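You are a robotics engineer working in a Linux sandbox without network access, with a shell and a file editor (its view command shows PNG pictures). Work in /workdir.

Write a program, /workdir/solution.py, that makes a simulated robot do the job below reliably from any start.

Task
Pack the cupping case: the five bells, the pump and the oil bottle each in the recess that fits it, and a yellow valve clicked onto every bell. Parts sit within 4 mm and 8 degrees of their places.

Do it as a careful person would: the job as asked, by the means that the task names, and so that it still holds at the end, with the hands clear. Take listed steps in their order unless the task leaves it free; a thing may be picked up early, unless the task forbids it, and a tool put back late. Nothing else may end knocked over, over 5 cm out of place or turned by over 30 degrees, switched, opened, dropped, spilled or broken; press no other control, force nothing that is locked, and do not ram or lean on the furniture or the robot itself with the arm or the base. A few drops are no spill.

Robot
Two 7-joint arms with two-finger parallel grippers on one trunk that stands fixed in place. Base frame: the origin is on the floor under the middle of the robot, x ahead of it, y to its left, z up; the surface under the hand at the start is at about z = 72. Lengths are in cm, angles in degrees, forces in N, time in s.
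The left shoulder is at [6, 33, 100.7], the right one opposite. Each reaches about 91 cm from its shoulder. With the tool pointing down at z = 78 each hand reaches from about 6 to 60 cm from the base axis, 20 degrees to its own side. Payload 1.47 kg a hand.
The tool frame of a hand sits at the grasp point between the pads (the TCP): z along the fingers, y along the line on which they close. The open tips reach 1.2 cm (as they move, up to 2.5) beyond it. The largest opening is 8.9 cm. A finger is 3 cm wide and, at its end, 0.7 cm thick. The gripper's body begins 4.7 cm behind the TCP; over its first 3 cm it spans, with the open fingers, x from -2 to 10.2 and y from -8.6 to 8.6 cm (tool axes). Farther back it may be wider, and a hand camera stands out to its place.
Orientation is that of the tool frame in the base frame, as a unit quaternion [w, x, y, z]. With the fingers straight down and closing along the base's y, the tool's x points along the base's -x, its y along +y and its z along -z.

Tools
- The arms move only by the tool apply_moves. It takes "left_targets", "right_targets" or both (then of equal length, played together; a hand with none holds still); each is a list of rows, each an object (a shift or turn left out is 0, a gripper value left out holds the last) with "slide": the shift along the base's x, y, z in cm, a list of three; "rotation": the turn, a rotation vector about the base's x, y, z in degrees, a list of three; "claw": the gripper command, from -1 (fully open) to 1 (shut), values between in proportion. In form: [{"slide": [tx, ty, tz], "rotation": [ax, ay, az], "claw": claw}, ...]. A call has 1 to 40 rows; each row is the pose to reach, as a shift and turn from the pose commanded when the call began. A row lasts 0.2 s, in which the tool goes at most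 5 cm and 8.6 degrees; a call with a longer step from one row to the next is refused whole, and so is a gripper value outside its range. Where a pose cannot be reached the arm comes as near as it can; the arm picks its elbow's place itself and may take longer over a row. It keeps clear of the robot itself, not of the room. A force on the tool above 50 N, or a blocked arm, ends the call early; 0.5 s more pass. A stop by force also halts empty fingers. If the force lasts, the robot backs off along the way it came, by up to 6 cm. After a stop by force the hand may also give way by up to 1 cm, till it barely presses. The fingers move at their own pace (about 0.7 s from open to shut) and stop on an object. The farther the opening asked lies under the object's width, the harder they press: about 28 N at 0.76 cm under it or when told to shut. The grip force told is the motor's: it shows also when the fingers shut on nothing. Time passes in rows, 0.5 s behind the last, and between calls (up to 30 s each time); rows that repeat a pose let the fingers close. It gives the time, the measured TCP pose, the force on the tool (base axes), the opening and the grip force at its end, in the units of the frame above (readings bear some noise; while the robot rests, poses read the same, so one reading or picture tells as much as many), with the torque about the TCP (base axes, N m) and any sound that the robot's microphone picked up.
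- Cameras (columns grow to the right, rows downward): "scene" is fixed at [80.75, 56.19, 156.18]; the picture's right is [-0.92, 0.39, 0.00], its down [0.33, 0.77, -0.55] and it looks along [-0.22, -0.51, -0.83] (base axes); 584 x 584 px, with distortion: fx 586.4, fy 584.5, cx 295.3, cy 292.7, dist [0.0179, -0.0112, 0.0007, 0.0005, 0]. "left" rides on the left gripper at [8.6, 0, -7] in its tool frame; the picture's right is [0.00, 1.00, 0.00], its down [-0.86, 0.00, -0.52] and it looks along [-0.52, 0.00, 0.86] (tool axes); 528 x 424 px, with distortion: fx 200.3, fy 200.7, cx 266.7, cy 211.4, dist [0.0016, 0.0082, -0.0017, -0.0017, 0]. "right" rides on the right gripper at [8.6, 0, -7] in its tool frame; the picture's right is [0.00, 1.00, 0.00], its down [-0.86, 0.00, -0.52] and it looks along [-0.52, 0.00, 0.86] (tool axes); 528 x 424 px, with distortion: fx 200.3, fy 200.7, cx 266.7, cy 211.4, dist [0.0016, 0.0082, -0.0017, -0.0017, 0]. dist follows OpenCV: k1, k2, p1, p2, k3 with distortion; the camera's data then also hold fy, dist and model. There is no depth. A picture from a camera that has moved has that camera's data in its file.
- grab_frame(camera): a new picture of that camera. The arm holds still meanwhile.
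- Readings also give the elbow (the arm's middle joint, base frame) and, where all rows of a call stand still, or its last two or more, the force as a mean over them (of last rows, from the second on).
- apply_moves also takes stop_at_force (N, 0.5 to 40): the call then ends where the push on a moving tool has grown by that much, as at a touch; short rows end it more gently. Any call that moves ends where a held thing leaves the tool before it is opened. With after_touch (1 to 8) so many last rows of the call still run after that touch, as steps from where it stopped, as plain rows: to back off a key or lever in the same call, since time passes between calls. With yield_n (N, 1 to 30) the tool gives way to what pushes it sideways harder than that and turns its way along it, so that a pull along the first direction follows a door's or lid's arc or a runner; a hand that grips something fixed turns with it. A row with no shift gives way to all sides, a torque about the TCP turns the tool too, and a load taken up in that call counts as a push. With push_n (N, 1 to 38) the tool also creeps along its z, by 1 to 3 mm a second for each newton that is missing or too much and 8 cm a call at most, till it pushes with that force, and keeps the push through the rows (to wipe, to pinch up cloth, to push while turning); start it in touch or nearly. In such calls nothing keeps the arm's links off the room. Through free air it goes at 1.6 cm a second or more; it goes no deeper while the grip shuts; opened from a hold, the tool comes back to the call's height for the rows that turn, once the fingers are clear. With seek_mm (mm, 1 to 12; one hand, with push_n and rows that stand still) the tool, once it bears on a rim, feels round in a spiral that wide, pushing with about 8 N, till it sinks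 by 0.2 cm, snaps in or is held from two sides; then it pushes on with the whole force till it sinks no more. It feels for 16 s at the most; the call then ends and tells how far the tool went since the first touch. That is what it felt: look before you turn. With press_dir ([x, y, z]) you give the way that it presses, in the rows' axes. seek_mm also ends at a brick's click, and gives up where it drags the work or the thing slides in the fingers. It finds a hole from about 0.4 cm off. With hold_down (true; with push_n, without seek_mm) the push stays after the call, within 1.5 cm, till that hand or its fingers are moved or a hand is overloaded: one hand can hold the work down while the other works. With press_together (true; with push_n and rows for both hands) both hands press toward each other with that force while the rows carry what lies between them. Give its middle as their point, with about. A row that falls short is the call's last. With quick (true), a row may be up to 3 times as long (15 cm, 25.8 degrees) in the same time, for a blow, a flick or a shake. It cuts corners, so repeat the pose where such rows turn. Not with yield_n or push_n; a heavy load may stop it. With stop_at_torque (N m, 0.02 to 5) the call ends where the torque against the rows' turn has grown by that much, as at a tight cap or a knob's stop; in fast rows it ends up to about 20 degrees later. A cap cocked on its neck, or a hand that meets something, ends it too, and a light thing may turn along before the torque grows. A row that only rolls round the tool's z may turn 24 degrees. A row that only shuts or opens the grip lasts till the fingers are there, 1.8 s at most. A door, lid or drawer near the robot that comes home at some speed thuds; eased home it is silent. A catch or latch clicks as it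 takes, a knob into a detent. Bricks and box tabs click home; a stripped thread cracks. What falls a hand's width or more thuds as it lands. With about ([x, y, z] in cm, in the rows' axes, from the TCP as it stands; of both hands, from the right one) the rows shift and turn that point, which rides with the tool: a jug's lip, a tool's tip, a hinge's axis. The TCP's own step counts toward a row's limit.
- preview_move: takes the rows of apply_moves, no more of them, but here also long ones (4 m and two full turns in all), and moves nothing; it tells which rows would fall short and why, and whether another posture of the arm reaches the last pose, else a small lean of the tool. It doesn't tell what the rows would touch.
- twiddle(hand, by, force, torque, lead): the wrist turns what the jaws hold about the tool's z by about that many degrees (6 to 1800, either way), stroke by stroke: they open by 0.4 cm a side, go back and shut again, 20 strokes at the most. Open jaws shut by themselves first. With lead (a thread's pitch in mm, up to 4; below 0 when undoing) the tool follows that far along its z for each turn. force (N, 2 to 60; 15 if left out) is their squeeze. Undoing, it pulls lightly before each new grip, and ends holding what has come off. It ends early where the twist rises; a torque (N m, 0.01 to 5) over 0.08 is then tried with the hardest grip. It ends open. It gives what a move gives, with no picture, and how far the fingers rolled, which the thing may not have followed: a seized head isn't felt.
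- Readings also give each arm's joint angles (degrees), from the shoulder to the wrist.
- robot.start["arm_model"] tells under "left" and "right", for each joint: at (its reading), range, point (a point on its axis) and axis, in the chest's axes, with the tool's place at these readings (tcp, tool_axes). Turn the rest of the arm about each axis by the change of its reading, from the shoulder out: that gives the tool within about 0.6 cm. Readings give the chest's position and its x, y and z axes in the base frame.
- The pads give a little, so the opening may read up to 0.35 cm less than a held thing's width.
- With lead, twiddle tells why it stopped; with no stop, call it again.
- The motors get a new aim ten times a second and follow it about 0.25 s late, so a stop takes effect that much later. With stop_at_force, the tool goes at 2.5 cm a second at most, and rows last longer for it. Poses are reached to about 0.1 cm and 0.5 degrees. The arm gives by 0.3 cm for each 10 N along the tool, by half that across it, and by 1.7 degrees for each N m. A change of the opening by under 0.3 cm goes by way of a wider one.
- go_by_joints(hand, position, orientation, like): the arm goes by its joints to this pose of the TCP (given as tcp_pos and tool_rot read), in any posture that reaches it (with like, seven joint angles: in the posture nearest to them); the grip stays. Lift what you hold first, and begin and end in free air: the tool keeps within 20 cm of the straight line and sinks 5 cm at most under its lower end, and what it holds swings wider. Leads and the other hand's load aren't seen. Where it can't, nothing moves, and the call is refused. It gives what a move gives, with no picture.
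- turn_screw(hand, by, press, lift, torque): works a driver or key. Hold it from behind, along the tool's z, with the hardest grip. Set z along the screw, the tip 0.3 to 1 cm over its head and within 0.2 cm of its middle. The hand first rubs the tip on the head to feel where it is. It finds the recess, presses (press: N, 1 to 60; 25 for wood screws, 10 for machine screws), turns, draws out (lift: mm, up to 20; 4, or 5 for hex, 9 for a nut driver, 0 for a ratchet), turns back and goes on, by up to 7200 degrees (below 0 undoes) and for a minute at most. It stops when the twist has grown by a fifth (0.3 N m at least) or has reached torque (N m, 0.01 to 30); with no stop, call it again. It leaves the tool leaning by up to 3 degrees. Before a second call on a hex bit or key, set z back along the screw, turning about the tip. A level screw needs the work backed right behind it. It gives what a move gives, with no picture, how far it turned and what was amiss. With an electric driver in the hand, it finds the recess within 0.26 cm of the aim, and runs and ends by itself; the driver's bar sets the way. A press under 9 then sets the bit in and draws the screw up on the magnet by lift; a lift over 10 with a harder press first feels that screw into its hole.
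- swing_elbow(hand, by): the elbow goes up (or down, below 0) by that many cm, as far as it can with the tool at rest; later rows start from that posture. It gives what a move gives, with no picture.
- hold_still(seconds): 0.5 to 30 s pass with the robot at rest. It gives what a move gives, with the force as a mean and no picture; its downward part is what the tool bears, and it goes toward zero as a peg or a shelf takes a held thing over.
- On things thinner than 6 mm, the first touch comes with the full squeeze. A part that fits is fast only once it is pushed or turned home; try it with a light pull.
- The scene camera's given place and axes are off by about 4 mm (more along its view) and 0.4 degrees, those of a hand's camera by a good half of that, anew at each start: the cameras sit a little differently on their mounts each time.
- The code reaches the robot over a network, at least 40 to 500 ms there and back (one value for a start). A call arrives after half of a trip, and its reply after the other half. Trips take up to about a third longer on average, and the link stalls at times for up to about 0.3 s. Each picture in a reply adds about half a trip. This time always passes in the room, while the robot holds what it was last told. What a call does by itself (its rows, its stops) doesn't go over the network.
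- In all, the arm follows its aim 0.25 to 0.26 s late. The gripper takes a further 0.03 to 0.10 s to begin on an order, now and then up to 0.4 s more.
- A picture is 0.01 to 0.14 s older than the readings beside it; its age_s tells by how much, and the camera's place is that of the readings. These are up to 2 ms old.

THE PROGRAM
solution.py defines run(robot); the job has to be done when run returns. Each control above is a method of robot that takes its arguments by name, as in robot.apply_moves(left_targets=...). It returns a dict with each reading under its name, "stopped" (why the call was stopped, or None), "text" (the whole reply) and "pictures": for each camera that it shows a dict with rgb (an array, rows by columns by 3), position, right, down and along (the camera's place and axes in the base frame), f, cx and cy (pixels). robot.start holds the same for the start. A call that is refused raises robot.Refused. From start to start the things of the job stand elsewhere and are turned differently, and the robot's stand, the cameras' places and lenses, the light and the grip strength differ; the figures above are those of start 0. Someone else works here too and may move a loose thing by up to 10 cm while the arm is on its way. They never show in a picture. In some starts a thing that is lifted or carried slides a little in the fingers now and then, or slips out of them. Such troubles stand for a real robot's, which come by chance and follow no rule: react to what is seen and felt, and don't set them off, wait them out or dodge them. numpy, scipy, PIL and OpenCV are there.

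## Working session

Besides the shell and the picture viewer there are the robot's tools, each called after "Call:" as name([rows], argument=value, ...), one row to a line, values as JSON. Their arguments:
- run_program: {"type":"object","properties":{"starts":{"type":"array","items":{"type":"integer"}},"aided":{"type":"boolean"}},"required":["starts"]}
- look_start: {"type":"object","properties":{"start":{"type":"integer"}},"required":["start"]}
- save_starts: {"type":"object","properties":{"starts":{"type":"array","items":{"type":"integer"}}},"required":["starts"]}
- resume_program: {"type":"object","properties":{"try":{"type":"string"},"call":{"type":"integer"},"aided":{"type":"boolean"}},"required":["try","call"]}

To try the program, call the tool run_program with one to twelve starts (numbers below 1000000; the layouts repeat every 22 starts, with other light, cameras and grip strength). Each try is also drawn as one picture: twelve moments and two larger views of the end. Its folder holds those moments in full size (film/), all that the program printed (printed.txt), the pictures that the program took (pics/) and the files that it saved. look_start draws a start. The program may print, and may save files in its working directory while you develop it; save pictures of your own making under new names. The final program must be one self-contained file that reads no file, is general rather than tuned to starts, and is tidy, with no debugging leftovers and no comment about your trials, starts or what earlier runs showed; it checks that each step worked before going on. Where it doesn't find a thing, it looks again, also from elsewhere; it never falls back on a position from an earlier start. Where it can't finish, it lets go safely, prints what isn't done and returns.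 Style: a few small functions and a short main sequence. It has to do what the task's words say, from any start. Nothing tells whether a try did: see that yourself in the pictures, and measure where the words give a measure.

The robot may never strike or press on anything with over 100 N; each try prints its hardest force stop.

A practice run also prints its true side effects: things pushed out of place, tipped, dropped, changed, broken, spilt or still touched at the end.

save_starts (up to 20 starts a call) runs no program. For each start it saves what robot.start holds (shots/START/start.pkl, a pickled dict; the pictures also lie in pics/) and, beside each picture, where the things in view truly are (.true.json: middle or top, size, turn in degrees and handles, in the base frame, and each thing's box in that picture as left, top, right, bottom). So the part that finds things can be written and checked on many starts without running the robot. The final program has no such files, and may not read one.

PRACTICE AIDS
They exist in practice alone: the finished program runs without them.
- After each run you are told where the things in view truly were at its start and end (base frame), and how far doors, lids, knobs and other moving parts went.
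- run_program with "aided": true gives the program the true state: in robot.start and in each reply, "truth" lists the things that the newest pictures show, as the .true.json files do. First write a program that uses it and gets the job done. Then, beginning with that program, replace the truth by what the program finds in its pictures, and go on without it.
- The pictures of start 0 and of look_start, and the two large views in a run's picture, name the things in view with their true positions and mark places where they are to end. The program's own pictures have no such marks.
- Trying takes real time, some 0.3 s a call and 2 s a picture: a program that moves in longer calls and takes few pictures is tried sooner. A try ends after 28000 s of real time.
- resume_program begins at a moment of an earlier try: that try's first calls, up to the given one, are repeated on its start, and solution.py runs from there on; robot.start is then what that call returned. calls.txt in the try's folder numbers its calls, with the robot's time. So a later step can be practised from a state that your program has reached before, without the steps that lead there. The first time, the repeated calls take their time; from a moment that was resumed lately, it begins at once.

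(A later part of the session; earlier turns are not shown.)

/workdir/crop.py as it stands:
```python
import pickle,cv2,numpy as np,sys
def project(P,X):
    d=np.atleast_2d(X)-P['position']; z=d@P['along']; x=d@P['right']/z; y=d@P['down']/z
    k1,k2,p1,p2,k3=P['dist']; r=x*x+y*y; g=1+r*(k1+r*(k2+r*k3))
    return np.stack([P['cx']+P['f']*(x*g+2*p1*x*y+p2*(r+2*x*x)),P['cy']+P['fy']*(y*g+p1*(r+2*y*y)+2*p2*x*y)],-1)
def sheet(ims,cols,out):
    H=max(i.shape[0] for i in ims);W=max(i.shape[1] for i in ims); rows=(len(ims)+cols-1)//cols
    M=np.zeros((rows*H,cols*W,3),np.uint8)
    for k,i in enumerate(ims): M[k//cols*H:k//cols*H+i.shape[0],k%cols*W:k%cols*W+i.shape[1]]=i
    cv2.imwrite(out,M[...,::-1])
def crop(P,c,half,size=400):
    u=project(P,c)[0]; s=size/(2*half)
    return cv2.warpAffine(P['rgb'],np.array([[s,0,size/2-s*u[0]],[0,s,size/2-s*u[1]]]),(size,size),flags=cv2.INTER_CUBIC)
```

Call:
run_program(starts=[0,3,4,6,9,11,17,18,31,36,37,27], aided=true)

```text
start 0: the program ran to its end; ended at 86 s after 68 calls; force stops 0; side effects: none; picture: runs/007_start0/film.png
truly, at the start (base frame, cm): largest cupping bell middle [70.7, -14.7, 76.1], turned -76.0 degrees; large cupping bell middle [49.6, 36.8, 75.7], turned -81.0 degrees; medium cupping bell middle [79.2, 36.9, 76.1], turned 83.0 degrees; small cupping bell middle [62.6, -10.4, 76.1], turned 40.0 degrees; smallest cupping bell middle [90.4, 16.5, 75.2], turned -107.0 degrees; cupping pump middle [52.0, 25.4, 74.1], turned 168.0 degrees; mugwort oil bottle middle [45.0, 4.9, 75.2], turned 153.0 degrees; cupping valve middle [71.3, 34.2, 74.1], turned 96.0 degrees; cupping valve middle [59.4, 5.4, 74.1], turned -87.0 degrees; cupping valve middle [55.9, -11.7, 74.1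], turned 25.0 degrees; cupping valve middle [72.9, -6.3, 74.1], turned 168.0 degrees; cupping valve middle [47.8, -3.4, 73.2], turned 82.0 degrees; green t-shirt middle [63.9, -31.0, 74.6]; cupping work board middle [68.5, 11.0, 72.4], turned -90.0 degrees; cupping case middle [72.5, 11.0, 74.2], turned -90.0 degrees
truly, at the end (base frame, cm): largest cupping bell middle [70.7, -14.7, 76.1], turned -76.0 degrees; large cupping bell middle [49.6, 36.8, 75.7], turned -81.0 degrees; medium cupping bell middle [79.2, 36.9, 76.1], turned 83.0 degrees; small cupping bell middle [62.6, -10.4, 76.1], turned 40.0 degrees; smallest cupping bell middle [90.4, 16.5, 75.2], turned -107.0 degrees; cupping pump middle [52.0, 25.4, 74.1], turned 168.0 degrees; mugwort oil bottle middle [45.0, 4.9, 75.2], turned 153.0 degrees; cupping valve middle [71.3, 34.2, 74.1], turned 96.0 degrees; cupping valve middle [59.4, 5.4, 74.1], turned -87.0 degrees; cupping valve middle [55.9, -11.7, 74.1], turned 25.0 degrees; cupping valve middle [72.9, -6.3, 74.1], turned 168.0 degrees; cupping valve middle [47.8, -3.4, 73.2], turned 82.0 degrees; green t-shirt middle [63.9, -31.0, 74.6]; yellow t-shirt middle [64.6, 55.4, 75.0]
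truly, parts that move: flat batteries drawer slides from 0 (shut) to 90 (open) mm: 0 at the start, 0 to 0 on the way, 0 at the end; spare pegs drawer slides from 0 (shut) to 90 (open) mm: 0 at the start, 0 to 0 on the way, 0 at the end; rubber bands drawer slides from 0 (shut) to 90 (open) mm: 0 at the start, 0 to 0 on the way, 0 at the end
real 136.27958035469055 31

start 3: the program ran to its end; ended at 90 s after 71 calls; force stops 0; side effects: none; picture: runs/007_start3/film.png
truly, at the start (base frame, cm): largest cupping bell middle [67.3, -19.2, 76.1], turned 53.0 degrees; large cupping bell middle [68.9, 24.0, 76.1], turned -90.0 degrees; medium cupping bell middle [83.2, 18.0, 75.2], turned -44.0 degrees; small cupping bell middle [34.3, 1.0, 75.2], turned -126.0 degrees; smallest cupping bell middle [58.6, -18.2, 76.1], turned 57.0 degrees; cupping pump middle [42.6, 25.5, 73.8], turned 14.0 degrees; mugwort oil bottle middle [62.0, 28.1, 76.1], turned 29.0 degrees; cupping valve middle [42.8, -5.3, 73.2], turned 67.0 degrees; cupping valve middle [49.3, -21.1, 74.1], turned 58.0 degrees; cupping valve middle [40.4, 15.6, 73.2], turned 85.0 degrees; cupping valve middle [72.0, -31.3, 72.9], turned 31.0 degrees; cupping valve middle [83.6, -13.9, 72.9], turned -27.0 degrees; green t-shirt middle [58.9, -41.0, 74.6]; yellow t-shirt middle [59.6, 45.4, 75.0]
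truly, at the end (base frame, cm): largest cupping bell middle [67.3, -19.2, 76.1], turned 53.0 degrees; large cupping bell middle [68.9, 24.0, 76.1], turned -90.0 degrees; medium cupping bell middle [83.2, 18.0, 75.2], turned -44.0 degrees; small cupping bell middle [34.3, 1.0, 75.2], turned -126.0 degrees; smallest cupping bell middle [58.6, -18.2, 76.1], turned 57.0 degrees; cupping pump middle [42.6, 25.5, 73.8], turned 14.0 degrees; mugwort oil bottle middle [62.0, 28.1, 76.1], turned 29.0 degrees; cupping valve middle [42.8, -5.3, 73.2], turned 67.0 degrees; cupping valve middle [49.3, -21.1, 74.1], turned 58.0 degrees; cupping valve middle [40.4, 15.6, 73.2], turned 85.0 degrees; cupping valve middle [72.0, -31.3, 72.9], turned 31.0 degrees; cupping valve middle [83.6, -13.9, 72.9], turned -27.0 degrees; green t-shirt middle [58.9, -41.0, 74.6]; yellow t-shirt middle [59.6, 45.4, 75.0]
truly, parts that move: spare pegs drawer slides from 0 (shut) to 90 (open) mm: 0 at the start, 0 to 0 on the way, 0 at the end; rubber bands drawer slides from 0 (shut) to 90 (open) mm: 0 at the start, 0 to 0 on the way, 0 at the end; odds and ends drawer slides from 0 (shut) to 90 (open) mm: 0 at the start, 0 to 0 on the way, 0 at the end
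real 154.6892488002777 33

start 4: the program ran to its end; ended at 88 s after 79 calls; force stops 0; side effects: none; picture: runs/007_start4/film.png
truly, at the start (base frame, cm): largest cupping bell middle [82.0, -24.0, 75.8], turned -146.0 degrees; large cupping bell middle [58.5, 23.8, 76.1], turned -176.0 degrees; medium cupping bell middle [69.0, 18.1, 76.1], turned 104.0 degrees; small cupping bell middle [37.6, -3.6, 75.2], turned 14.0 degrees; smallest cupping bell middle [51.0, -18.1, 76.1], turned -136.0 degrees; cupping pump middle [79.6, 22.0, 74.1], turned 76.0 degrees; mugwort oil bottle middle [50.5, 12.3, 76.1], turned -7.0 degrees; cupping valve middle [58.5, -24.3, 74.1], turned 80.0 degrees; cupping valve middle [55.0, -36.0, 72.9], turned 37.0 degrees; cupping valve middle [68.6, -28.7, 74.1], turned -83.0 degrees; cupping valve middle [54.3, 4.3, 74.1], turned -179.0 degrees; cupping valve middle [41.6, 6.1, 73.2], turned 56.0 degrees; cupping work board middle [63.5, -4.0, 72.4], turned -90.0 degrees; green t-shirt middle [58.9, -46.0, 74.6]; cupping case middle [67.5, -4.0, 74.2], turned -90.0 degrees
truly, at the end (base frame, cm): largest cupping bell middle [82.0, -24.0, 75.8], turned -146.0 degrees; large cupping bell middle [58.5, 23.8, 76.1], turned -176.0 degrees; medium cupping bell middle [69.0, 18.1, 76.1], turned 104.0 degrees; small cupping bell middle [37.6, -3.6, 75.2], turned 14.0 degrees; smallest cupping bell middle [51.0, -18.1, 76.1], turned -136.0 degrees; cupping pump middle [79.6, 22.0, 74.1], turned 76.0 degrees; mugwort oil bottle middle [50.5, 12.3, 76.1], turned -7.0 degrees; cupping valve middle [58.5, -24.3, 74.1], turned 80.0 degrees; cupping valve middle [55.0, -36.0, 72.9], turned 37.0 degrees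; cupping valve middle [68.6, -28.7, 74.1], turned -83.0 degrees; cupping valve middle [54.3, 4.3, 74.1], turned -179.0 degrees; cupping valve middle [41.6, 6.1, 73.2], turned 56.0 degrees; yellow t-shirt middle [59.6, 40.4, 75.0]; green t-shirt middle [58.9, -46.0, 74.6]
truly, parts that move: flat batteries drawer slides from 0 (shut) to 90 (open) mm: 0 at the start, 0 to 0 on the way, 0 at the end; spare pegs drawer slides from 0 (shut) to 90 (open) mm: 0 at the start, 0 to 0 on the way, 0 at the end; rubber bands drawer slides from 0 (shut) to 90 (open) mm: 0 at the start, 0 to 0 on the way, 0 at the end; odds and ends drawer slides from 0 (shut) to 90 (open) mm: 0 at the start, 0 to 0 on the way, 0 at the end
real 159.8948211669922 37

start 6: the program ran to its end; ended at 87 s after 67 calls; force stops 0; side effects: none; picture: runs/007_start6/film.png
truly, at the start (base frame, cm): largest cupping bell middle [48.7, -29.7, 76.1], turned 119.0 degrees; large cupping bell middle [52.1, 22.7, 76.1], turned 159.0 degrees; medium cupping bell middle [72.0, 17.6, 76.1], turned 167.0 degrees; small cupping bell middle [48.4, -9.5, 76.1], turned 179.0 degrees; smallest cupping bell middle [85.6, -26.5, 73.4], turned -91.0 degrees; cupping pump middle [43.8, 10.4, 73.9], turned 15.0 degrees; mugwort oil bottle middle [54.5, 15.8, 76.1], turned -77.0 degrees; cupping valve middle [63.7, -25.7, 74.1], turned -134.0 degrees; cupping valve middle [55.1, -25.0, 74.1], turned 96.0 degrees; cupping valve middle [64.9, -31.7, 74.1], turned -66.0 degrees; cupping valve middle [61.1, -35.6, 73.0], turned 167.0 degrees; cupping valve middle [40.3, -3.1, 73.2], turned 11.0 degrees; green t-shirt middle [58.9, -46.0, 74.6]; cupping work board middle [63.5, -4.0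, 72.4], turned -90.0 degrees; cupping case middle [67.5, -4.0, 74.2], turned -90.0 degrees
truly, at the end (base frame, cm): largest cupping bell middle [48.7, -29.7, 76.1], turned 119.0 degrees; large cupping bell middle [52.1, 22.7, 76.1], turned 159.0 degrees; medium cupping bell middle [72.0, 17.6, 76.1], turned 167.0 degrees; small cupping bell middle [48.4, -9.5, 76.1], turned 179.0 degrees; smallest cupping bell middle [85.6, -26.5, 73.4], turned -91.0 degrees; cupping pump middle [43.8, 10.4, 73.9], turned 15.0 degrees; mugwort oil bottle middle [54.5, 15.8, 76.1], turned -77.0 degrees; cupping valve middle [63.7, -25.7, 74.1], turned -134.0 degrees; cupping valve middle [55.1, -25.0, 74.1], turned 96.0 degrees; cupping valve middle [64.9, -31.7, 74.1], turned -66.0 degrees; cupping valve middle [61.1, -35.6, 73.0], turned 167.0 degrees; cupping valve middle [40.3, -3.1, 73.2], turned 11.0 degrees; yellow t-shirt middle [59.6, 40.4, 75.0]; green t-shirt middle [58.9, -46.0, 74.6]
real 149.4426145553589 31

start 9: the program ran to its end; ended at 83 s after 67 calls; force stops 0; side effects: none; picture: runs/007_start9/film.png
truly, at the start (base frame, cm): largest cupping bell middle [70.5, -20.4, 76.1], turned -48.0 degrees; large cupping bell middle [86.2, 19.0, 75.2], turned 54.0 degrees; medium cupping bell middle [72.6, 26.3, 76.1], turned -172.0 degrees; small cupping bell middle [53.6, -22.9, 76.1], turned 33.0 degrees; smallest cupping bell middle [86.8, -20.6, 75.2], turned 99.0 degrees; cupping pump middle [44.2, 20.9, 73.9], turned 136.0 degrees; mugwort oil bottle middle [65.7, 21.4, 76.1], turned 86.0 degrees; cupping valve middle [44.5, -20.6, 72.9], turned -82.0 degrees; cupping valve middle [59.2, -29.2, 73.2], turned 156.0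 degrees; cupping valve middle [43.8, 9.6, 72.9], turned -82.0 degrees; cupping valve middle [84.6, -1.2, 73.2], turned 0.0 degrees; cupping valve middle [63.0, -18.3, 74.1], turned 24.0 degrees; cupping work board middle [63.5, 1.0, 72.4], turned -90.0 degrees; cupping case middle [67.5, 1.0, 74.2], turned -90.0 degrees; green t-shirt middle [58.9, -41.0, 74.6]
truly, at the end (base frame, cm): largest cupping bell middle [70.5, -20.4, 76.1], turned -48.0 degrees; large cupping bell middle [86.2, 19.0, 75.2], turned 54.0 degrees; medium cupping bell middle [72.6, 26.3, 76.1], turned -172.0 degrees; small cupping bell middle [60.5, -23.9, 76.1], turned 29.0 degrees; smallest cupping bell middle [86.8, -20.6, 75.2], turned 99.0 degrees; cupping pump middle [44.2, 20.9, 73.9], turned 136.0 degrees; mugwort oil bottle middle [65.7, 21.4, 76.1], turned 86.0 degrees; cupping valve middle [44.5, -20.6, 72.9], turned -82.0 degrees; cupping valve middle [59.2, -29.2, 73.2], turned 156.0 degrees; cupping valve middle [43.8, 9.6, 72.9], turned -82.0 degrees; cupping valve middle [84.6, -1.2, 73.2], turned 0.0 degrees; cupping valve middle [63.0, -18.3, 74.1], turned 24.0 degrees; green t-shirt middle [58.9, -41.0, 74.6]; yellow t-shirt middle [59.6, 45.4, 75.0]
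truly, parts that move: spare pegs drawer slides from 0 (shut) to 90 (open) mm: 0 at the start, 0 to 0 on the way, 0 at the end; flat batteries drawer slides from 0 (shut) to 90 (open) mm: 0 at the start, 0 to 0 on the way, 0 at the end; rubber bands drawer slides from 0 (shut) to 90 (open) mm: 0 at the start, 0 to 0 on the way, 0 at the end; odds and ends drawer slides from 0 (shut) to 90 (open) mm: 0 at the start, 0 to 0 on the way, 0 at the end
real 145.25344061851501 31

start 11: the program ran to its end; ended at 88 s after 75 calls; force stops 0; side effects: none; picture: runs/007_start11/film.png
truly, at the start (base frame, cm): largest cupping bell middle [74.7, -20.6, 76.1], turned 84.0 degrees; large cupping bell middle [84.1, 33.1, 75.2], turned -130.0 degrees; medium cupping bell middle [67.8, 24.4, 76.1], turned 25.0 degrees; small cupping bell middle [50.0, -1.0, 76.1], turned -47.0 degrees; smallest cupping bell middle [90.4, -19.1, 75.2], turned -149.0 degrees; cupping pump middle [50.7, 23.1, 74.1], turned 91.0 degrees; mugwort oil bottle middle [60.6, 31.5, 75.2], turned 9.0 degrees; cupping valve middle [47.0, -20.2, 74.1], turned 32.0 degrees; cupping valve middle [38.8, -3.5, 73.2], turned 9.0 degrees; cupping valve middle [48.5, 7.6, 74.1], turned 114.0 degrees; cupping valve middle [37.1, 16.6, 73.2], turned -124.0 degrees; cupping valve middle [85.4, -14.3, 73.2], turned 22.0 degrees; cupping work board middle [63.5, 1.0, 72.4], turned -90.0 degrees; cupping case middle [67.5, 1.0, 74.2], turned -90.0 degrees; yellow t-shirt middle [59.6, 45.4, 75.0]
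truly, at the end (base frame, cm): largest cupping bell middle [74.7, -20.6, 76.1], turned 84.0 degrees; large cupping bell middle [84.1, 33.1, 75.2], turned -130.0 degrees; medium cupping bell middle [67.8, 24.4, 76.1], turned 25.0 degrees; small cupping bell middle [50.0, -1.0, 76.1], turned -47.0 degrees; smallest cupping bell middle [90.4, -19.1, 75.2], turned -149.0 degrees; cupping pump middle [50.7, 23.1, 74.1], turned 91.0 degrees; mugwort oil bottle middle [60.6, 31.5, 75.2], turned 9.0 degrees; cupping valve middle [47.0, -20.2, 74.1], turned 32.0 degrees; cupping valve middle [38.8, -3.5, 73.2], turned 9.0 degrees; cupping valve middle [48.5, 7.6, 74.1], turned 114.0 degrees; cupping valve middle [85.4, -14.3, 73.2], turned 22.0 degrees; green t-shirt middle [58.9, -41.0, 74.6]; yellow t-shirt middle [59.6, 45.4, 75.0]
truly, parts that move: spare pegs drawer slides from 0 (shut) to 90 (open) mm: 0 at the start, 0 to 0 on the way, 0 at the end; flat batteries drawer slides from 0 (shut) to 90 (open) mm: 0 at the start, 0 to 0 on the way, 0 at the end; odds and ends drawer slides from 0 (shut) to 90 (open) mm: 0 at the start, 0 to 0 on the way, 0 at the end; rubber bands drawer slides from 0 (shut) to 90 (open) mm: 0 at the start, 0 to 0 on the way, 0 at the end
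real 145.31890487670898 35

start 17: the program ran to its end; ended at 94 s after 71 calls; force stops 0; side effects: none; picture: runs/007_start17/film.png
truly, at the start (base frame, cm): largest cupping bell middle [73.0, -18.2, 76.1], turned -165.0 degrees; large cupping bell middle [73.0, 24.6, 76.1], turned -95.0 degrees; medium cupping bell middle [87.3, 31.0, 74.1], turned 28.0 degrees; small cupping bell middle [63.8, -19.5, 76.1], turned -19.0 degrees; smallest cupping bell middle [50.8, 3.4, 76.1], turned 66.0 degrees; cupping pump middle [51.5, 20.5, 74.1], turned -84.0 degrees; mugwort oil bottle middle [60.8, 23.1, 76.1], turned -136.0 degrees; cupping valve middle [37.6, 10.3, 73.2], turned -55.0 degrees; cupping valve middle [41.4, 16.1, 73.2], turned -118.0 degrees; cupping valve middle [54.0, 7.9, 74.1], turned -94.0 degrees; cupping valve middle [47.8, -4.2, 74.1], turned 134.0 degrees; cupping valve middle [45.2, 3.1, 73.2], turned 118.0 degrees; green t-shirt middle [58.9, -41.0, 74.6]; cupping work board middle [63.5, 1.0, 72.4], turned -90.0 degrees; cupping case middle [67.5, 1.0, 74.2], turned -90.0 degrees; yellow t-shirt middle [59.6, 45.4, 75.0]
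truly, at the end (base frame, cm): largest cupping bell middle [73.0, -18.2, 76.1], turned -165.0 degrees; large cupping bell middle [73.0, 24.6, 76.1], turned -95.0 degrees; medium cupping bell middle [87.3, 31.0, 74.1], turned 28.0 degrees; small cupping bell middle [63.8, -19.5, 76.1], turned -19.0 degrees; smallest cupping bell middle [50.8, 3.4, 76.1], turned 66.0 degrees; cupping pump middle [51.5, 20.5, 74.1], turned -84.0 degrees; mugwort oil bottle middle [60.8, 23.1, 76.1], turned -136.0 degrees; cupping valve middle [37.6, 10.3, 73.2], turned -55.0 degrees; cupping valve middle [41.4, 16.1, 73.2], turned -118.0 degrees; cupping valve middle [54.0, 7.9, 74.1], turned -94.0 degrees; cupping valve middle [47.8, -4.2, 74.1], turned 134.0 degrees; cupping valve middle [45.2, 3.1, 73.2], turned 118.0 degrees; green t-shirt middle [58.9, -41.0, 74.6]; yellow t-shirt middle [59.6, 45.4, 75.0]
truly, parts that move: flat batteries drawer slides from 0 (shut) to 90 (open) mm: 0 at the start, 0 to 0 on the way, 0 at the end; spare pegs drawer slides from 0 (shut) to 90 (open) mm: 0 at the start, 0 to 0 on the way, 0 at the end; rubber bands drawer slides from 0 (shut) to 90 (open) mm: 0 at the start, 0 to 0 on the way, 0 at the end; odds and ends drawer slides from 0 (shut) to 90 (open) mm: 0 at the start, 0 to 0 on the way, 0 at the end
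real 157.1519956588745 33

start 18: the program ran to its end; ended at 72 s after 63 calls; force stops 0; side effects: none; picture: runs/007_start18/film.png
truly, at the start (base frame, cm): largest cupping bell middle [66.0, -24.9, 76.1], turned -133.0 degrees; large cupping bell middle [56.9, 23.2, 76.1], turned -118.0 degrees; medium cupping bell middle [78.9, 22.9, 76.1], turned 166.0 degrees; small cupping bell middle [40.8, -3.9, 73.8], turned 55.0 degrees; smallest cupping bell middle [47.3, -17.9, 76.1], turned -154.0 degrees; cupping pump middle [47.6, 14.8, 74.1], turned -89.0 degrees; mugwort oil bottle middle [76.1, 16.6, 76.1], turned -154.0 degrees; cupping valve middle [36.2, -4.2, 73.2], turned 1.0 degrees; cupping valve middle [66.7, -35.5, 72.9], turned -146.0 degrees; cupping valve middle [43.5, -7.4, 72.9], turned 87.0 degrees; cupping valve middle [83.4, 4.4, 72.9], turned 96.0 degrees; cupping valve middle [39.0, -12.6, 73.2], turned 97.0 degrees; yellow t-shirt middle [59.6, 40.4, 75.0]; cupping work board middle [63.5, -4.0, 72.4], turned -90.0 degrees; cupping case middle [67.5, -4.0, 74.2], turned -90.0 degrees
truly, at the end (base frame, cm): largest cupping bell middle [66.0, -24.9, 76.1], turned -133.0 degrees; large cupping bell middle [56.9, 23.2, 76.1], turned -118.0 degrees; medium cupping bell middle [78.9, 22.9, 76.1], turned 166.0 degrees; small cupping bell middle [40.8, -3.9, 73.8], turned 55.0 degrees; smallest cupping bell middle [47.3, -17.9, 76.1], turned -154.0 degrees; cupping pump middle [47.6, 14.8, 74.1], turned -89.0 degrees; mugwort oil bottle middle [76.1, 16.6, 76.1], turned -154.0 degrees; cupping valve middle [36.2, -4.2, 73.2], turned 1.0 degrees; cupping valve middle [66.7, -35.5, 72.9], turned -146.0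 degrees; cupping valve middle [43.5, -7.4, 72.9], turned 87.0 degrees; cupping valve middle [83.4, 4.4, 72.9], turned 96.0 degrees; cupping valve middle [39.0, -12.6, 73.2], turned 97.0 degrees; yellow t-shirt middle [59.6, 40.4, 75.0]; green t-shirt middle [58.9, -46.0, 74.6]
truly, parts that move: flat batteries drawer slides from 0 (shut) to 90 (open) mm: 0 at the start, 0 to 0 on the way, 0 at the end; spare pegs drawer slides from 0 (shut) to 90 (open) mm: 0 at the start, 0 to 0 on the way, 0 at the end; rubber bands drawer slides from 0 (shut) to 90 (open) mm: 0 at the start, 0 to 0 on the way, 0 at the end; odds and ends drawer slides from 0 (shut) to 90 (open) mm: 0 at the start, 0 to 0 on the way, 0 at the end
real 121.06129789352417 29

start 31: the program ran to its end; ended at 86 s after 67 calls; force stops 0; side effects: none; picture: runs/007_start31/film.png
truly, at the start (base frame, cm): largest cupping bell middle [70.5, -20.4, 76.1], turned -48.0 degrees; large cupping bell middle [86.2, 19.0, 75.2], turned 54.0 degrees; medium cupping bell middle [72.6, 26.3, 76.1], turned -172.0 degrees; small cupping bell middle [53.6, -22.9, 76.1], turned 33.0 degrees; smallest cupping bell middle [86.8, -20.6, 75.2], turned 99.0 degrees; cupping pump middle [44.2, 20.9, 73.9], turned 136.0 degrees; mugwort oil bottle middle [65.7, 21.4, 76.1], turned 86.0 degrees; cupping valve middle [44.5, -20.6, 72.9], turned -82.0 degrees; cupping valve middle [59.2, -29.2, 73.2], turned 156.0 degrees; cupping valve middle [43.8, 9.6, 72.9], turned -82.0 degrees; cupping valve middle [84.6, -1.2, 73.2], turned 0.0 degrees; cupping valve middle [63.0, -18.3, 74.1], turned 24.0 degrees; green t-shirt middle [58.9, -41.0, 74.6]; yellow t-shirt middle [59.6, 45.4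, 75.0]; cupping work board middle [63.5, 1.0, 72.4], turned -90.0 degrees; cupping case middle [67.5, 1.0, 74.2], turned -90.0 degrees
truly, at the end (base frame, cm): largest cupping bell middle [70.5, -20.4, 76.1], turned -48.0 degrees; large cupping bell middle [86.2, 19.0, 75.2], turned 54.0 degrees; medium cupping bell middle [72.6, 26.3, 76.1], turned -172.0 degrees; small cupping bell middle [53.6, -22.9, 76.1], turned 33.0 degrees; smallest cupping bell middle [86.8, -20.6, 75.2], turned 99.0 degrees; cupping pump middle [44.2, 20.9, 73.9], turned 136.0 degrees; mugwort oil bottle middle [65.7, 21.4, 76.1], turned 86.0 degrees; cupping valve middle [44.5, -20.6, 72.9], turned -82.0 degrees; cupping valve middle [59.2, -29.2, 73.2], turned 156.0 degrees; cupping valve middle [43.8, 9.6, 72.9], turned -82.0 degrees; cupping valve middle [84.6, -1.2, 73.2], turned 0.0 degrees; cupping valve middle [63.0, -18.3, 74.1], turned 24.0 degrees; green t-shirt middle [58.9, -41.0, 74.6]; yellow t-shirt middle [59.6, 45.4, 75.0]
truly, parts that move: flat batteries drawer slides from 0 (shut) to 90 (open) mm: 0 at the start, 0 to 0 on the way, 0 at the end; spare pegs drawer slides from 0 (shut) to 90 (open) mm: 0 at the start, 0 to 0 on the way, 0 at the end; rubber bands drawer slides from 0 (shut) to 90 (open) mm: 0 at the start, 0 to 0 on the way, 0 at the end; odds and ends drawer slides from 0 (shut) to 90 (open) mm: 0 at the start, 0 to 0 on the way, 0 at the end
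real 144.9069483280182 31

start 36: the program ran to its end; ended at 121 s after 71 calls; force stops 0; side effects: none; picture: runs/007_start36/film.png
truly, at the start (base frame, cm): largest cupping bell middle [84.0, -20.1, 75.2], turned -102.0 degrees; large cupping bell middle [70.4, 26.6, 76.1], turned 168.0 degrees; medium cupping bell middle [53.8, 26.2, 76.1], turned 90.0 degrees; small cupping bell middle [49.0, -18.0, 76.1], turned -14.0 degrees; smallest cupping bell middle [58.4, -16.6, 76.1], turned 149.0 degrees; cupping pump middle [49.8, 10.5, 74.1], turned -88.0 degrees; mugwort oil bottle middle [73.2, 39.2, 73.3], turned 76.0 degrees; cupping valve middle [65.8, -17.3, 74.1], turned 139.0 degrees; cupping valve middle [36.0, 12.2, 73.2], turned 133.0 degrees; cupping valve middle [72.9, -16.1, 74.1], turned -88.0 degrees; cupping valve middle [51.9, 21.6, 74.1], turned -180.0 degrees; cupping valve middle [40.5, 24.1, 73.2], turned 33.0 degrees; cupping work board middle [63.5, 6.0, 72.4], turned -90.0 degrees; cupping case middle [67.5, 6.0, 74.2], turned -90.0 degrees
truly, at the end (base frame, cm): largest cupping bell middle [84.0, -20.1, 75.2], turned -102.0 degrees; large cupping bell middle [70.4, 26.6, 76.1], turned 168.0 degrees; medium cupping bell middle [53.8, 26.2, 76.1], turned 90.0 degrees; small cupping bell middle [49.0, -18.0, 76.1], turned -14.0 degrees; smallest cupping bell middle [58.4, -16.6, 76.1], turned 149.0 degrees; cupping pump middle [49.8, 10.5, 74.1], turned -88.0 degrees; mugwort oil bottle middle [73.2, 39.2, 73.3], turned 76.0 degrees; cupping valve middle [65.8, -17.3, 74.1], turned 139.0 degrees; cupping valve middle [36.0, 12.2, 73.2], turned 133.0 degrees; cupping valve middle [72.9, -16.1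, 74.1], turned -88.0 degrees; cupping valve middle [51.9, 21.6, 74.1], turned -180.0 degrees; cupping valve middle [40.5, 24.1, 73.2], turned 33.0 degrees; green t-shirt middle [58.9, -36.0, 74.6]; yellow t-shirt middle [59.6, 50.4, 75.0]
truly, parts that move: flat batteries drawer slides from 0 (shut) to 90 (open) mm: 0 at the start, 0 to 0 on the way, 0 at the end; spare pegs drawer slides from 0 (shut) to 90 (open) mm: 0 at the start, 0 to 0 on the way, 0 at the end; rubber bands drawer slides from 0 (shut) to 90 (open) mm: 0 at the start, 0 to 0 on the way, 0 at the end; odds and ends drawer slides from 0 (shut) to 90 (open) mm: 0 at the start, 0 to 0 on the way, 0 at the end
real 185.76477599143982 33

start 37: the program ran to its end; ended at 92 s after 71 calls; force stops 0; side effects: none; picture: runs/007_start37/film.png
truly, at the start (base frame, cm): largest cupping bell middle [84.5, 1.9, 75.2], turned 117.0 degrees; large cupping bell middle [59.9, 28.8, 76.1], turned -114.0 degrees; medium cupping bell middle [86.6, 13.3, 75.2], turned -33.0 degrees; small cupping bell middle [41.1, -5.1, 73.8], turned 86.0 degrees; smallest cupping bell middle [54.8, -16.0, 76.1], turned 92.0 degrees; cupping pump middle [43.0, 24.1, 73.8], turned -39.0 degrees; mugwort oil bottle middle [41.9, 7.2, 73.0], turned -94.0 degrees; cupping valve middle [68.9, 31.1, 74.1], turned 156.0 degrees; cupping valve middle [72.7, 32.2, 74.1], turned 101.0 degrees; cupping valve middle [43.0, -17.4, 73.2], turned 106.0 degrees; cupping valve middle [53.4, 10.5, 74.1], turned -44.0 degrees; cupping valve middle [40.1, 2.2, 73.2], turned 68.0 degrees; green t-shirt middle [58.9, -36.0, 74.6]; cupping work board middle [63.5, 6.0, 72.4], turned -90.0 degrees; cupping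 case middle [67.5, 6.0, 74.2], turned -90.0 degrees
truly, at the end (base frame, cm): largest cupping bell middle [84.5, 1.9, 75.2], turned 117.0 degrees; large cupping bell middle [59.9, 28.8, 76.1], turned -114.0 degrees; medium cupping bell middle [86.6, 13.3, 75.2], turned -33.0 degrees; small cupping bell middle [41.1, -5.1, 73.8], turned 86.0 degrees; smallest cupping bell middle [54.8, -16.0, 76.1], turned 92.0 degrees; cupping pump middle [43.0, 24.1, 73.8], turned -39.0 degrees; mugwort oil bottle middle [41.9, 7.2, 73.0], turned -94.0 degrees; cupping valve middle [68.9, 31.1, 74.1], turned 156.0 degrees; cupping valve middle [72.7, 32.2, 74.1], turned 101.0 degrees; cupping valve middle [43.0, -17.4, 73.2], turned 106.0 degrees; cupping valve middle [53.4, 10.5, 74.1], turned -44.0 degrees; cupping valve middle [40.1, 2.2, 73.2], turned 68.0 degrees; green t-shirt middle [58.9, -36.0, 74.6]; yellow t-shirt middle [59.6, 50.4, 75.0]
truly, parts that move: spare pegs drawer slides from 0 (shut) to 90 (open) mm: 0 at the start, 0 to 0 on the way, 0 at the end; rubber bands drawer slides from 0 (shut) to 90 (open) mm: 0 at the start, 0 to 0 on the way, 0 at the end
real 159.63344812393188 33

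start 27: the program ran to its end; ended at 97 s after 71 calls; force stops 0; side effects: none; picture: runs/007_start27/film.png
truly, at the start (base frame, cm): largest cupping bell middle [72.9, -14.1, 76.1], turned -55.0 degrees; large cupping bell middle [74.6, 36.7, 75.8], turned 158.0 degrees; medium cupping bell middle [85.8, 34.6, 75.2], turned 97.0 degrees; small cupping bell middle [65.7, -22.2, 76.1], turned 109.0 degrees; smallest cupping bell middle [47.3, 6.1, 76.1], turned -20.0 degrees; cupping pump middle [45.3, 20.3, 74.0], turned 32.0 degrees; mugwort oil bottle middle [59.6, 30.8, 76.1], turned -43.0 degrees; cupping valve middle [40.9, -7.7, 73.2], turned 133.0 degrees; cupping valve middle [83.0, 2.3, 73.2], turned -133.0 degrees; cupping valve middle [68.3, 30.4, 74.1], turned 137.0 degrees; cupping valve middle [55.6, -11.9, 74.1], turned 12.0 degrees; cupping valve middle [63.4, -14.2, 74.1], turned -25.0 degrees; yellow t-shirt middle [59.6, 50.4, 75.0]; green t-shirt middle [58.9, -36.0, 74.6]; cupping work board middle [63.5, 6.0, 72.4], turned -90.0 degrees
truly, at the end (base frame, cm): largest cupping bell middle [72.9, -14.1, 76.1], turned -55.0 degrees; large cupping bell middle [74.6, 36.7, 75.8], turned 158.0 degrees; medium cupping bell middle [85.8, 34.6, 75.2], turned 97.0 degrees; small cupping bell middle [65.7, -22.2, 76.1], turned 109.0 degrees; smallest cupping bell middle [47.3, 6.1, 76.1], turned -20.0 degrees; cupping pump middle [45.3, 20.3, 74.0], turned 32.0 degrees; mugwort oil bottle middle [59.6, 30.8, 76.1], turned -43.0 degrees; cupping valve middle [40.9, -7.7, 73.2], turned 133.0 degrees; cupping valve middle [83.0, 2.3, 73.2], turned -133.0 degrees; cupping valve middle [68.3, 30.4, 74.1], turned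 137.0 degrees; cupping valve middle [55.6, -11.9, 74.1], turned 12.0 degrees; cupping valve middle [63.4, -14.2, 74.1], turned -25.0 degrees; green t-shirt middle [58.9, -36.0, 74.6]; yellow t-shirt middle [59.6, 50.4, 75.0]
truly, parts that move: flat batteries drawer slides from 0 (shut) to 90 (open) mm: 0 at the start, 0 to 0 on the way, 0 at the end; spare pegs drawer slides from 0 (shut) to 90 (open) mm: 0 at the start, 0 to 0 on the way, 0 at the end; rubber bands drawer slides from 0 (shut) to 90 (open) mm: 0 at the start, 0 to 0 on the way, 0 at the end; odds and ends drawer slides from 0 (shut) to 90 (open) mm: 0 at the start, 0 to 0 on the way, 0 at the end
real 149.19952654838562 33
```

```bash
cd /workdir; ls -la --time-style=full-iso runs/007_*/log.pkl | awk '{print $7,$9}' | sort; python3 -c "
from crop import *
L=pickle.load(open('runs/007_start9/log.pkl','rb'))
print([(i,t['centre'][0]) for i,P in enumerate(L) for t in P['truth'] if 'small c' in t['name']])
print([(i,P['tool'][0].round()) for i,P in enumerate(L) if P['cam']=='right'][:9])
L=pickle.load(open('runs/007_start18/log.pkl','rb'))
sheet([P['rgb'] for P in L if P['tag']=='survey'],4,'v/m1.png')"
```

```text
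03:48:34.396696812 runs/007_start9/log.pkl
03:48:43.830944788 runs/007_start3/log.pkl
03:48:48.768697337 runs/007_start37/log.pkl
03:49:14.904698292 runs/007_start36/log.pkl
03:49:15.620698318 runs/007_start31/log.pkl
03:49:18.824698435 runs/007_start6/log.pkl
03:49:27.916698768 runs/007_start17/log.pkl
03:49:28.208500283 runs/007_start4/log.pkl
03:49:41.680699271 runs/007_start18/log.pkl
03:49:53.916699718 runs/007_start0/log.pkl
03:50:05.232700132 runs/007_start11/log.pkl
03:50:09.176700276 runs/007_start27/log.pkl
[(0, 53.6), (1, 53.6), (2, 53.6), (3, 53.6), (4, 53.6), (5, 53.6), (6, 53.6), (7, 53.6), (8, 53.6), (9, 53.6), (10, 53.6), (11, 53.6), (12, 53.6), (13, 53.6), (14, 53.6), (15, 53.6), (16, 53.6), (17, 53.6), (18, 53.6), (19, 53.6), (20, 53.6), (21, 53.6), (22, 53.6), (23, 53.6), (24, 53.6), (25, 60.5), (26, 60.5), (27, 60.5), (28, 60.5), (29, 60.5), (30, 60.5)]
[(15, array([ 45., -25.,  93.])), (16, array([ 71., -25.,  91.])), (17, array([73., -3., 90.])), (18, array([61.,  1., 86.])), (19, array([62.,  1., 86.])), (20, array([43., -1., 92.])), (21, array([ 42., -18.,  85.])), (22, array([ 44., -25.,  85.])), (23, array([ 51., -19.,  85.]))]
```

View /workdir/v/m1.png

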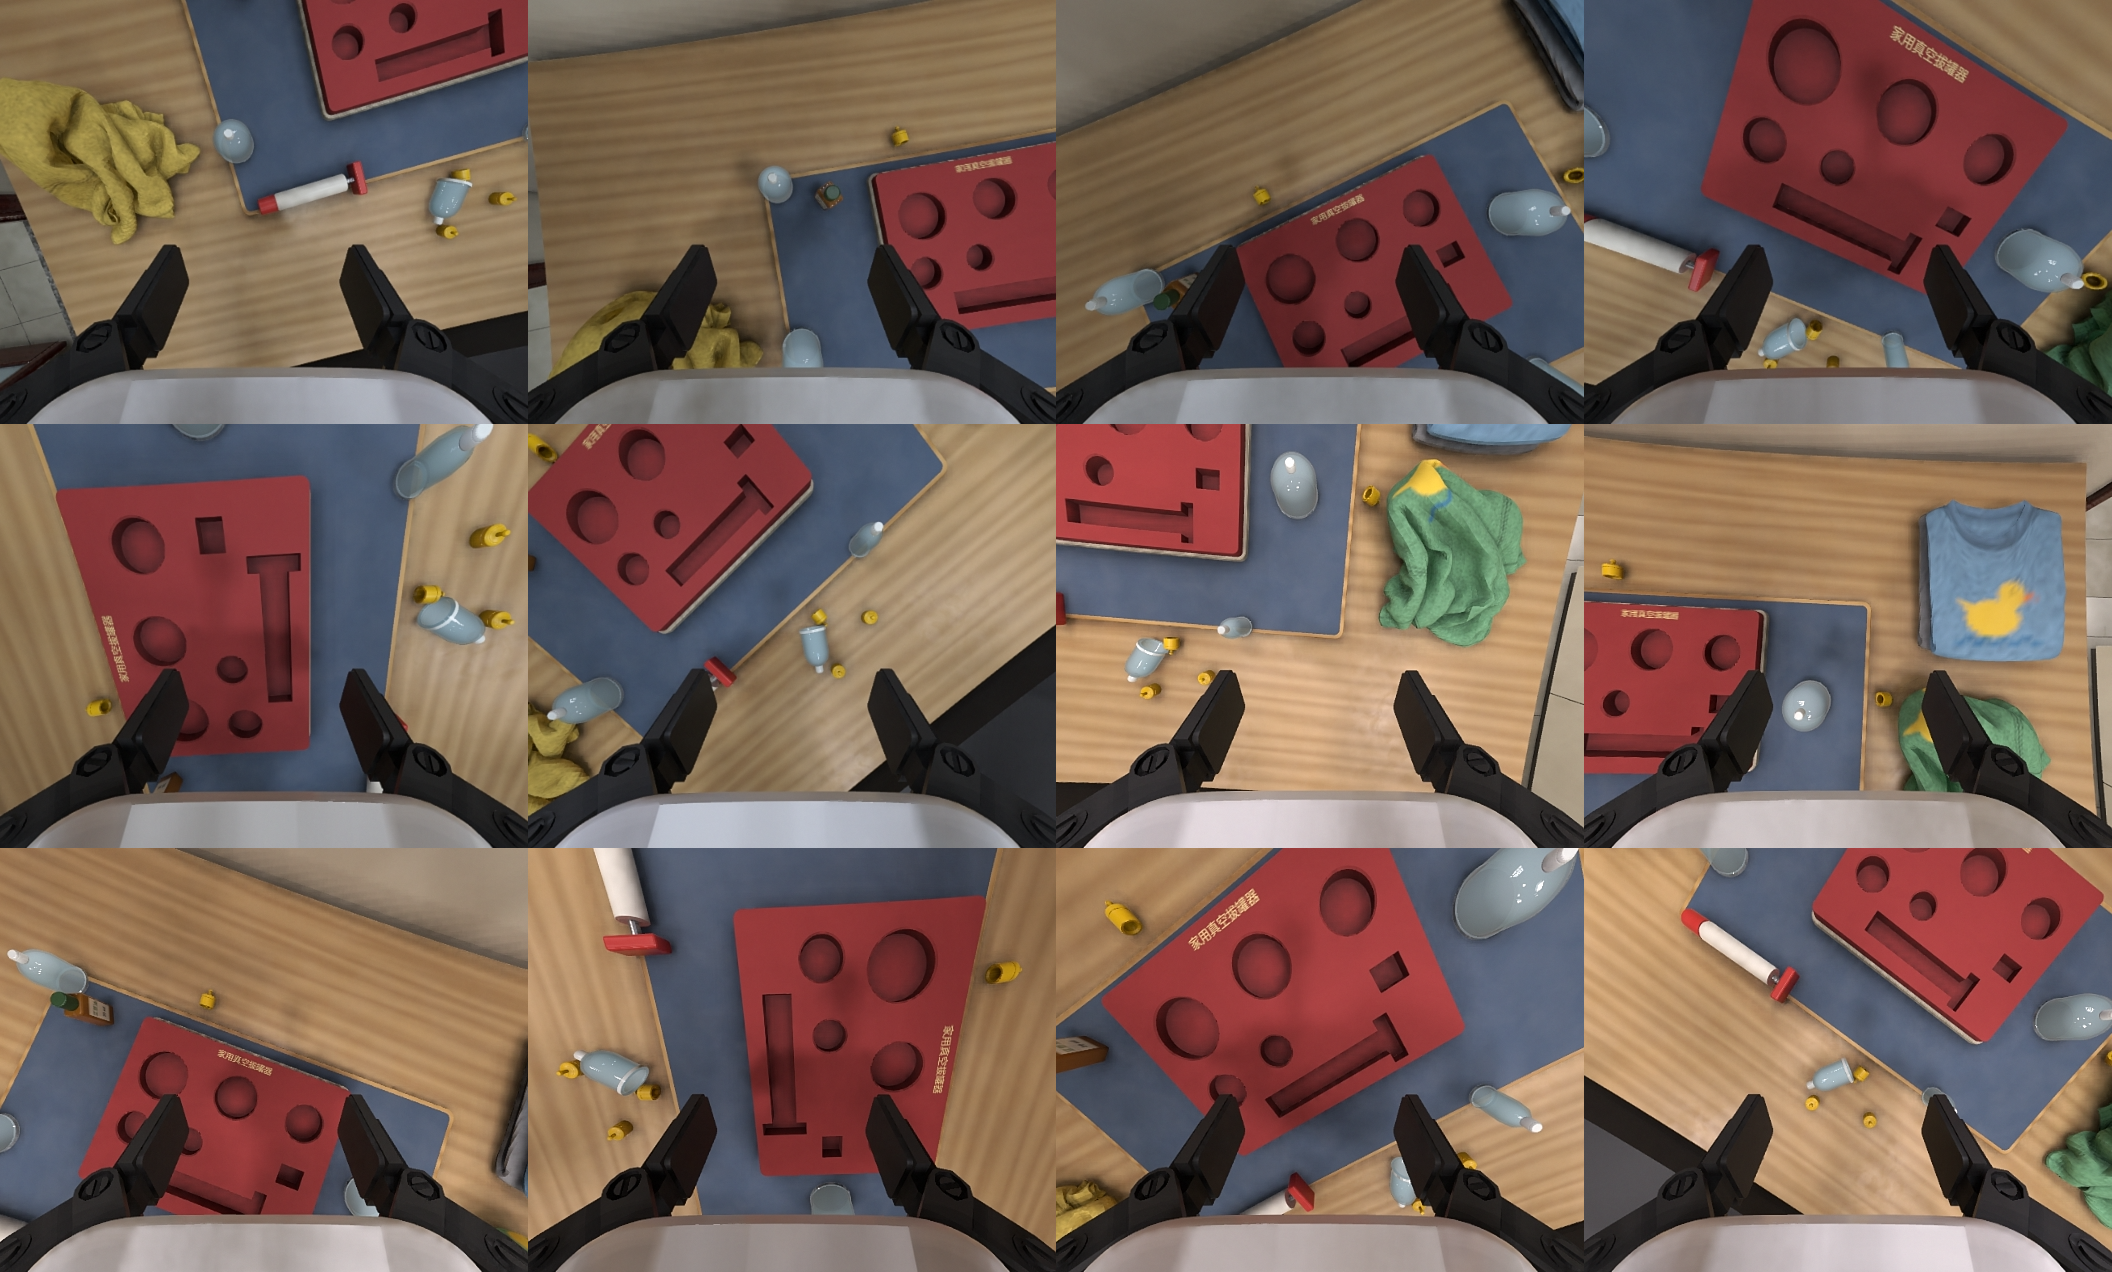

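```bash
cd /workdir; cat > col.py <<'E'
from crop import *
import glob
np.set_printoptions(precision=2,suppress=True,linewidth=200)
def samp(P,X):
    d=(np.atleast_2d(X)-P['position']); ok=(d@P['along'])>np.linalg.norm(d,axis=1)*.55
    u=project(P,X)[ok]; u=u[(u[:,0]>5)&(u[:,0]<522)&(u[:,1]>5)&(u[:,1]<245)].round().astype(int)
    return P['rgb'][u[:,1],u[:,0]].astype(float)
rng=np.random.default_rng(0)
for f in sorted(glob.glob('runs/007*/log.pkl')):
    L=pickle.load(open(f,'rb'))
    case=np.array([t['centre'] for P in L for t in P['truth'] if 'case' in t['name']][0])
    for cam in ('left','right'):
        S={k:[] for k in ('wood','board','case','bell','valve','pump')}
        for P in L:
            if P['cam']!=cam: continue
            r=lambda x0,x1,y0,y1,z:np.c_[case[0]+rng.uniform(x0,x1,100),case[1]+rng.uniform(y0,y1,100),np.full(100,z)]
            S['wood'].append(samp(P,np.r_[r(-35,-23,-25,25,72),r(15,25,-25,25,72)]))
            S['board'].append(samp(P,np.r_[r(-19,-12,-25,25,72.9),r(-15,10,16,27,72.9),r(-15,10,-27,-16,72.9)]))
            S['case'].append(samp(P,r(-10,10,-13,13,75.4)))
            for t in P['truth']:
                if t.get('tilt')==0 or 'pump' in t['name']:
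                    for k,rad,dz in (('bell',.8,-.5),('valve',.4,-.3),('pump',.4,0)):
                        if k in t['name']: S[k].append(samp(P,np.array(t['centre'])+[0,0,dz]+rng.uniform(-rad,rad,(30,3))))
        M={k:np.median(np.concatenate(v),0) for k,v in S.items()}
        g=np.array([190,155,110])/M['wood']
        print(f[14:16],cam[0],M['wood'].astype(int),*[f"{k}{(M[k]*g).astype(int)}" for k in list(M)[1:]])
E
python3 col.py 2>/dev/null
```

```text
0/ l [164 123  84] board[ 98 114 137] case[179  73  73] bell[147 166 168] valve[266 223  81] pump[280 281 273]
0/ r [156 122  86] board[ 91 106 125] case[169  66  66] bell[152 171 173] valve[246 202  69] pump[272 271 257]
11 l [223 203 147] board[ 96 109 127] case[173  72  71] bell[156 169 170] valve[216 192  71] pump[216 194 190]
11 r [192 162 112] board[ 99 114 138] case[174  71  71] bell[147 163 165] valve[237 195  64] pump[252 243 250]
17 l [164 138  97] board[ 91 105 123] case[172  69  69] bell[141 159 162] valve[250 206  78] pump[241 234 220]
17 r [165 137  94] board[100 114 136] case[164  66  67] bell[161 179 189] valve[241 197  69] pump[285 279 276]
18 l [135 113  82] board[ 97 112 138] case[177  69  71] bell[167 186 193] valve[271 222  79] pump[275 268 258]
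18 r [172 135  96] board[ 95 109 130] case[164  65  65] bell[162 181 186] valve[252 204  67] pump[272 265 251]
27 l [144 115  77] board[ 96 111 135] case[176  70  71] bell[147 165 170] valve[262 215  77] pump[292 289 281]
27 r [184 151 100] board[ 99 113 138] case[165  67  69] bell[145 164 171] valve[231 187  51] pump[255 249 244]
3/ l [196 163 114] board[ 92 104 121] case[161  64  62] bell[145 158 156] valve[229 198  82] pump[237 232 219]
3/ r [191 154 102] board[102 117 141] case[171  69  70] bell[160 177 184] valve[249 214  84] pump[253 255 273]
31 l [185 138  92] board[ 87  98 117] case[162  64  64] bell[160 172 173] valve[230 184  51] pump[241 233 220]
31 r [154 123  87] board[ 98 113 136] case[178  70  70] bell[160 178 180] valve[252 206  64] pump[267 262 248]
36 l [163 119  74] board[ 95 108 130] case[166  66  68] bell[160 179 190] valve[250 205  71] pump[269 272 273]
36 r [158 119  74] board[ 96 109 133] case[173  69  71] bell[170 192 202] valve[253 211  75] pump[268 267 266]
37 l [151 129  92] board[ 95 108 126] case[178  69  69] bell[164 179 178] valve[261 209  69] pump[262 251 233]
37 r [169 144 103] board[ 92 104 121] case[156  61  60] bell[142 156 155] valve[233 184  56] pump[267 255 237]
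4/ l [145 121  86] board[ 89 103 124] case[170  66  67] bell[138 157 161] valve[247 201  74] pump[231 224 209]
4/ r [150 130  92] board[100 114 137] case[178  70  71] bell[158 176 181] valve[259 208  66] pump[237 227 214]
6/ l [184 150 104] board[ 91 104 123] case[167  67  67] bell[149 165 170] valve[234 191  70] pump[258 251 246]
6/ r [181 146  97] board[ 96 109 131] case[172  67  69] bell[164 178 186] valve[243 199  62] pump[248 240 237]
9/ l [137 113  84] board[ 92 105 124] case[169  65  64] bell[160 178 175] valve[228 180  52] pump[259 251 231]
9/ r [141 113  87] board[ 98 115 137] case[175  69  70] bell[176 198 202] valve[246 200  49] pump[307 305 288]
```

```bash
cd /workdir; cat > col2.py <<'E'
from crop import *
import glob
def gains(ims):
    px=np.concatenate([i[:240:3,::3].reshape(-1,3) for i in ims]).astype(float)+1
    a,b=np.log(px[:,0]/px[:,1]),np.log(px[:,2]/px[:,1])
    wood=np.median(px[(a>0)&(a<.45)&(b<-.12)&(b>-.7)],0); board=np.median(px[(b-a>.1)&(b>0)],0)
    return np.sqrt(np.array([190,155,110])/wood*np.array([96,110,130])/board)
H=np.zeros((600,600)); H2=np.zeros((600,600))
for f in sorted(glob.glob('runs/007*/log.pkl')):
    L=pickle.load(open(f,'rb'))
    for cam in ('left','right'):
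        g=gains([P['rgb'] for P in L if P['cam']==cam and P['tag']=='survey'])
        for P in L:
            if P['cam']!=cam: continue
            px=cv2.GaussianBlur(P['rgb'].astype(np.float32),(0,0),.7)[:365].reshape(-1,3)*g+4
            a,b,l=np.log(px[:,0]/px[:,1]),np.log(px[:,2]/px[:,1]),np.log(px.max(1))
            ok=l>4
            H+=np.histogram2d(b[ok],a[ok],600,[[-2,.5],[-1,1.5]])[0]
            k=(abs(a+.08)<.12)
            H2+=np.histogram2d(l[k],b[k],600,[[3,6],[-.5,.5]])[0]
ims=[]
for h,xs,ys in ((H,(-1,1.5),(-2,.5)),(H2,(-.5,.5),(3,6))):
    im=cv2.applyColorMap((np.log1p(h)/np.log1p(h.max())*255).astype(np.uint8),cv2.COLORMAP_TURBO)[...,::-1]; im=cv2.resize(im,(900,900))
    for k in range(11):
        cv2.putText(im,'%.2f'%(xs[0]+(xs[1]-xs[0])*k/10),(k*90,12),0,.4,(255,255,255)); cv2.putText(im,'%.2f'%(ys[0]+(ys[1]-ys[0])*k/10),(0,k*90+12),0,.4,(255,255,255))
        im[k*90-1,::4]=255; im[::4,k*90-1]=255
    ims.append(im)
sheet(ims,2,'v/m1.png')
E
python3 col2.py
```

```text
(no output)
```

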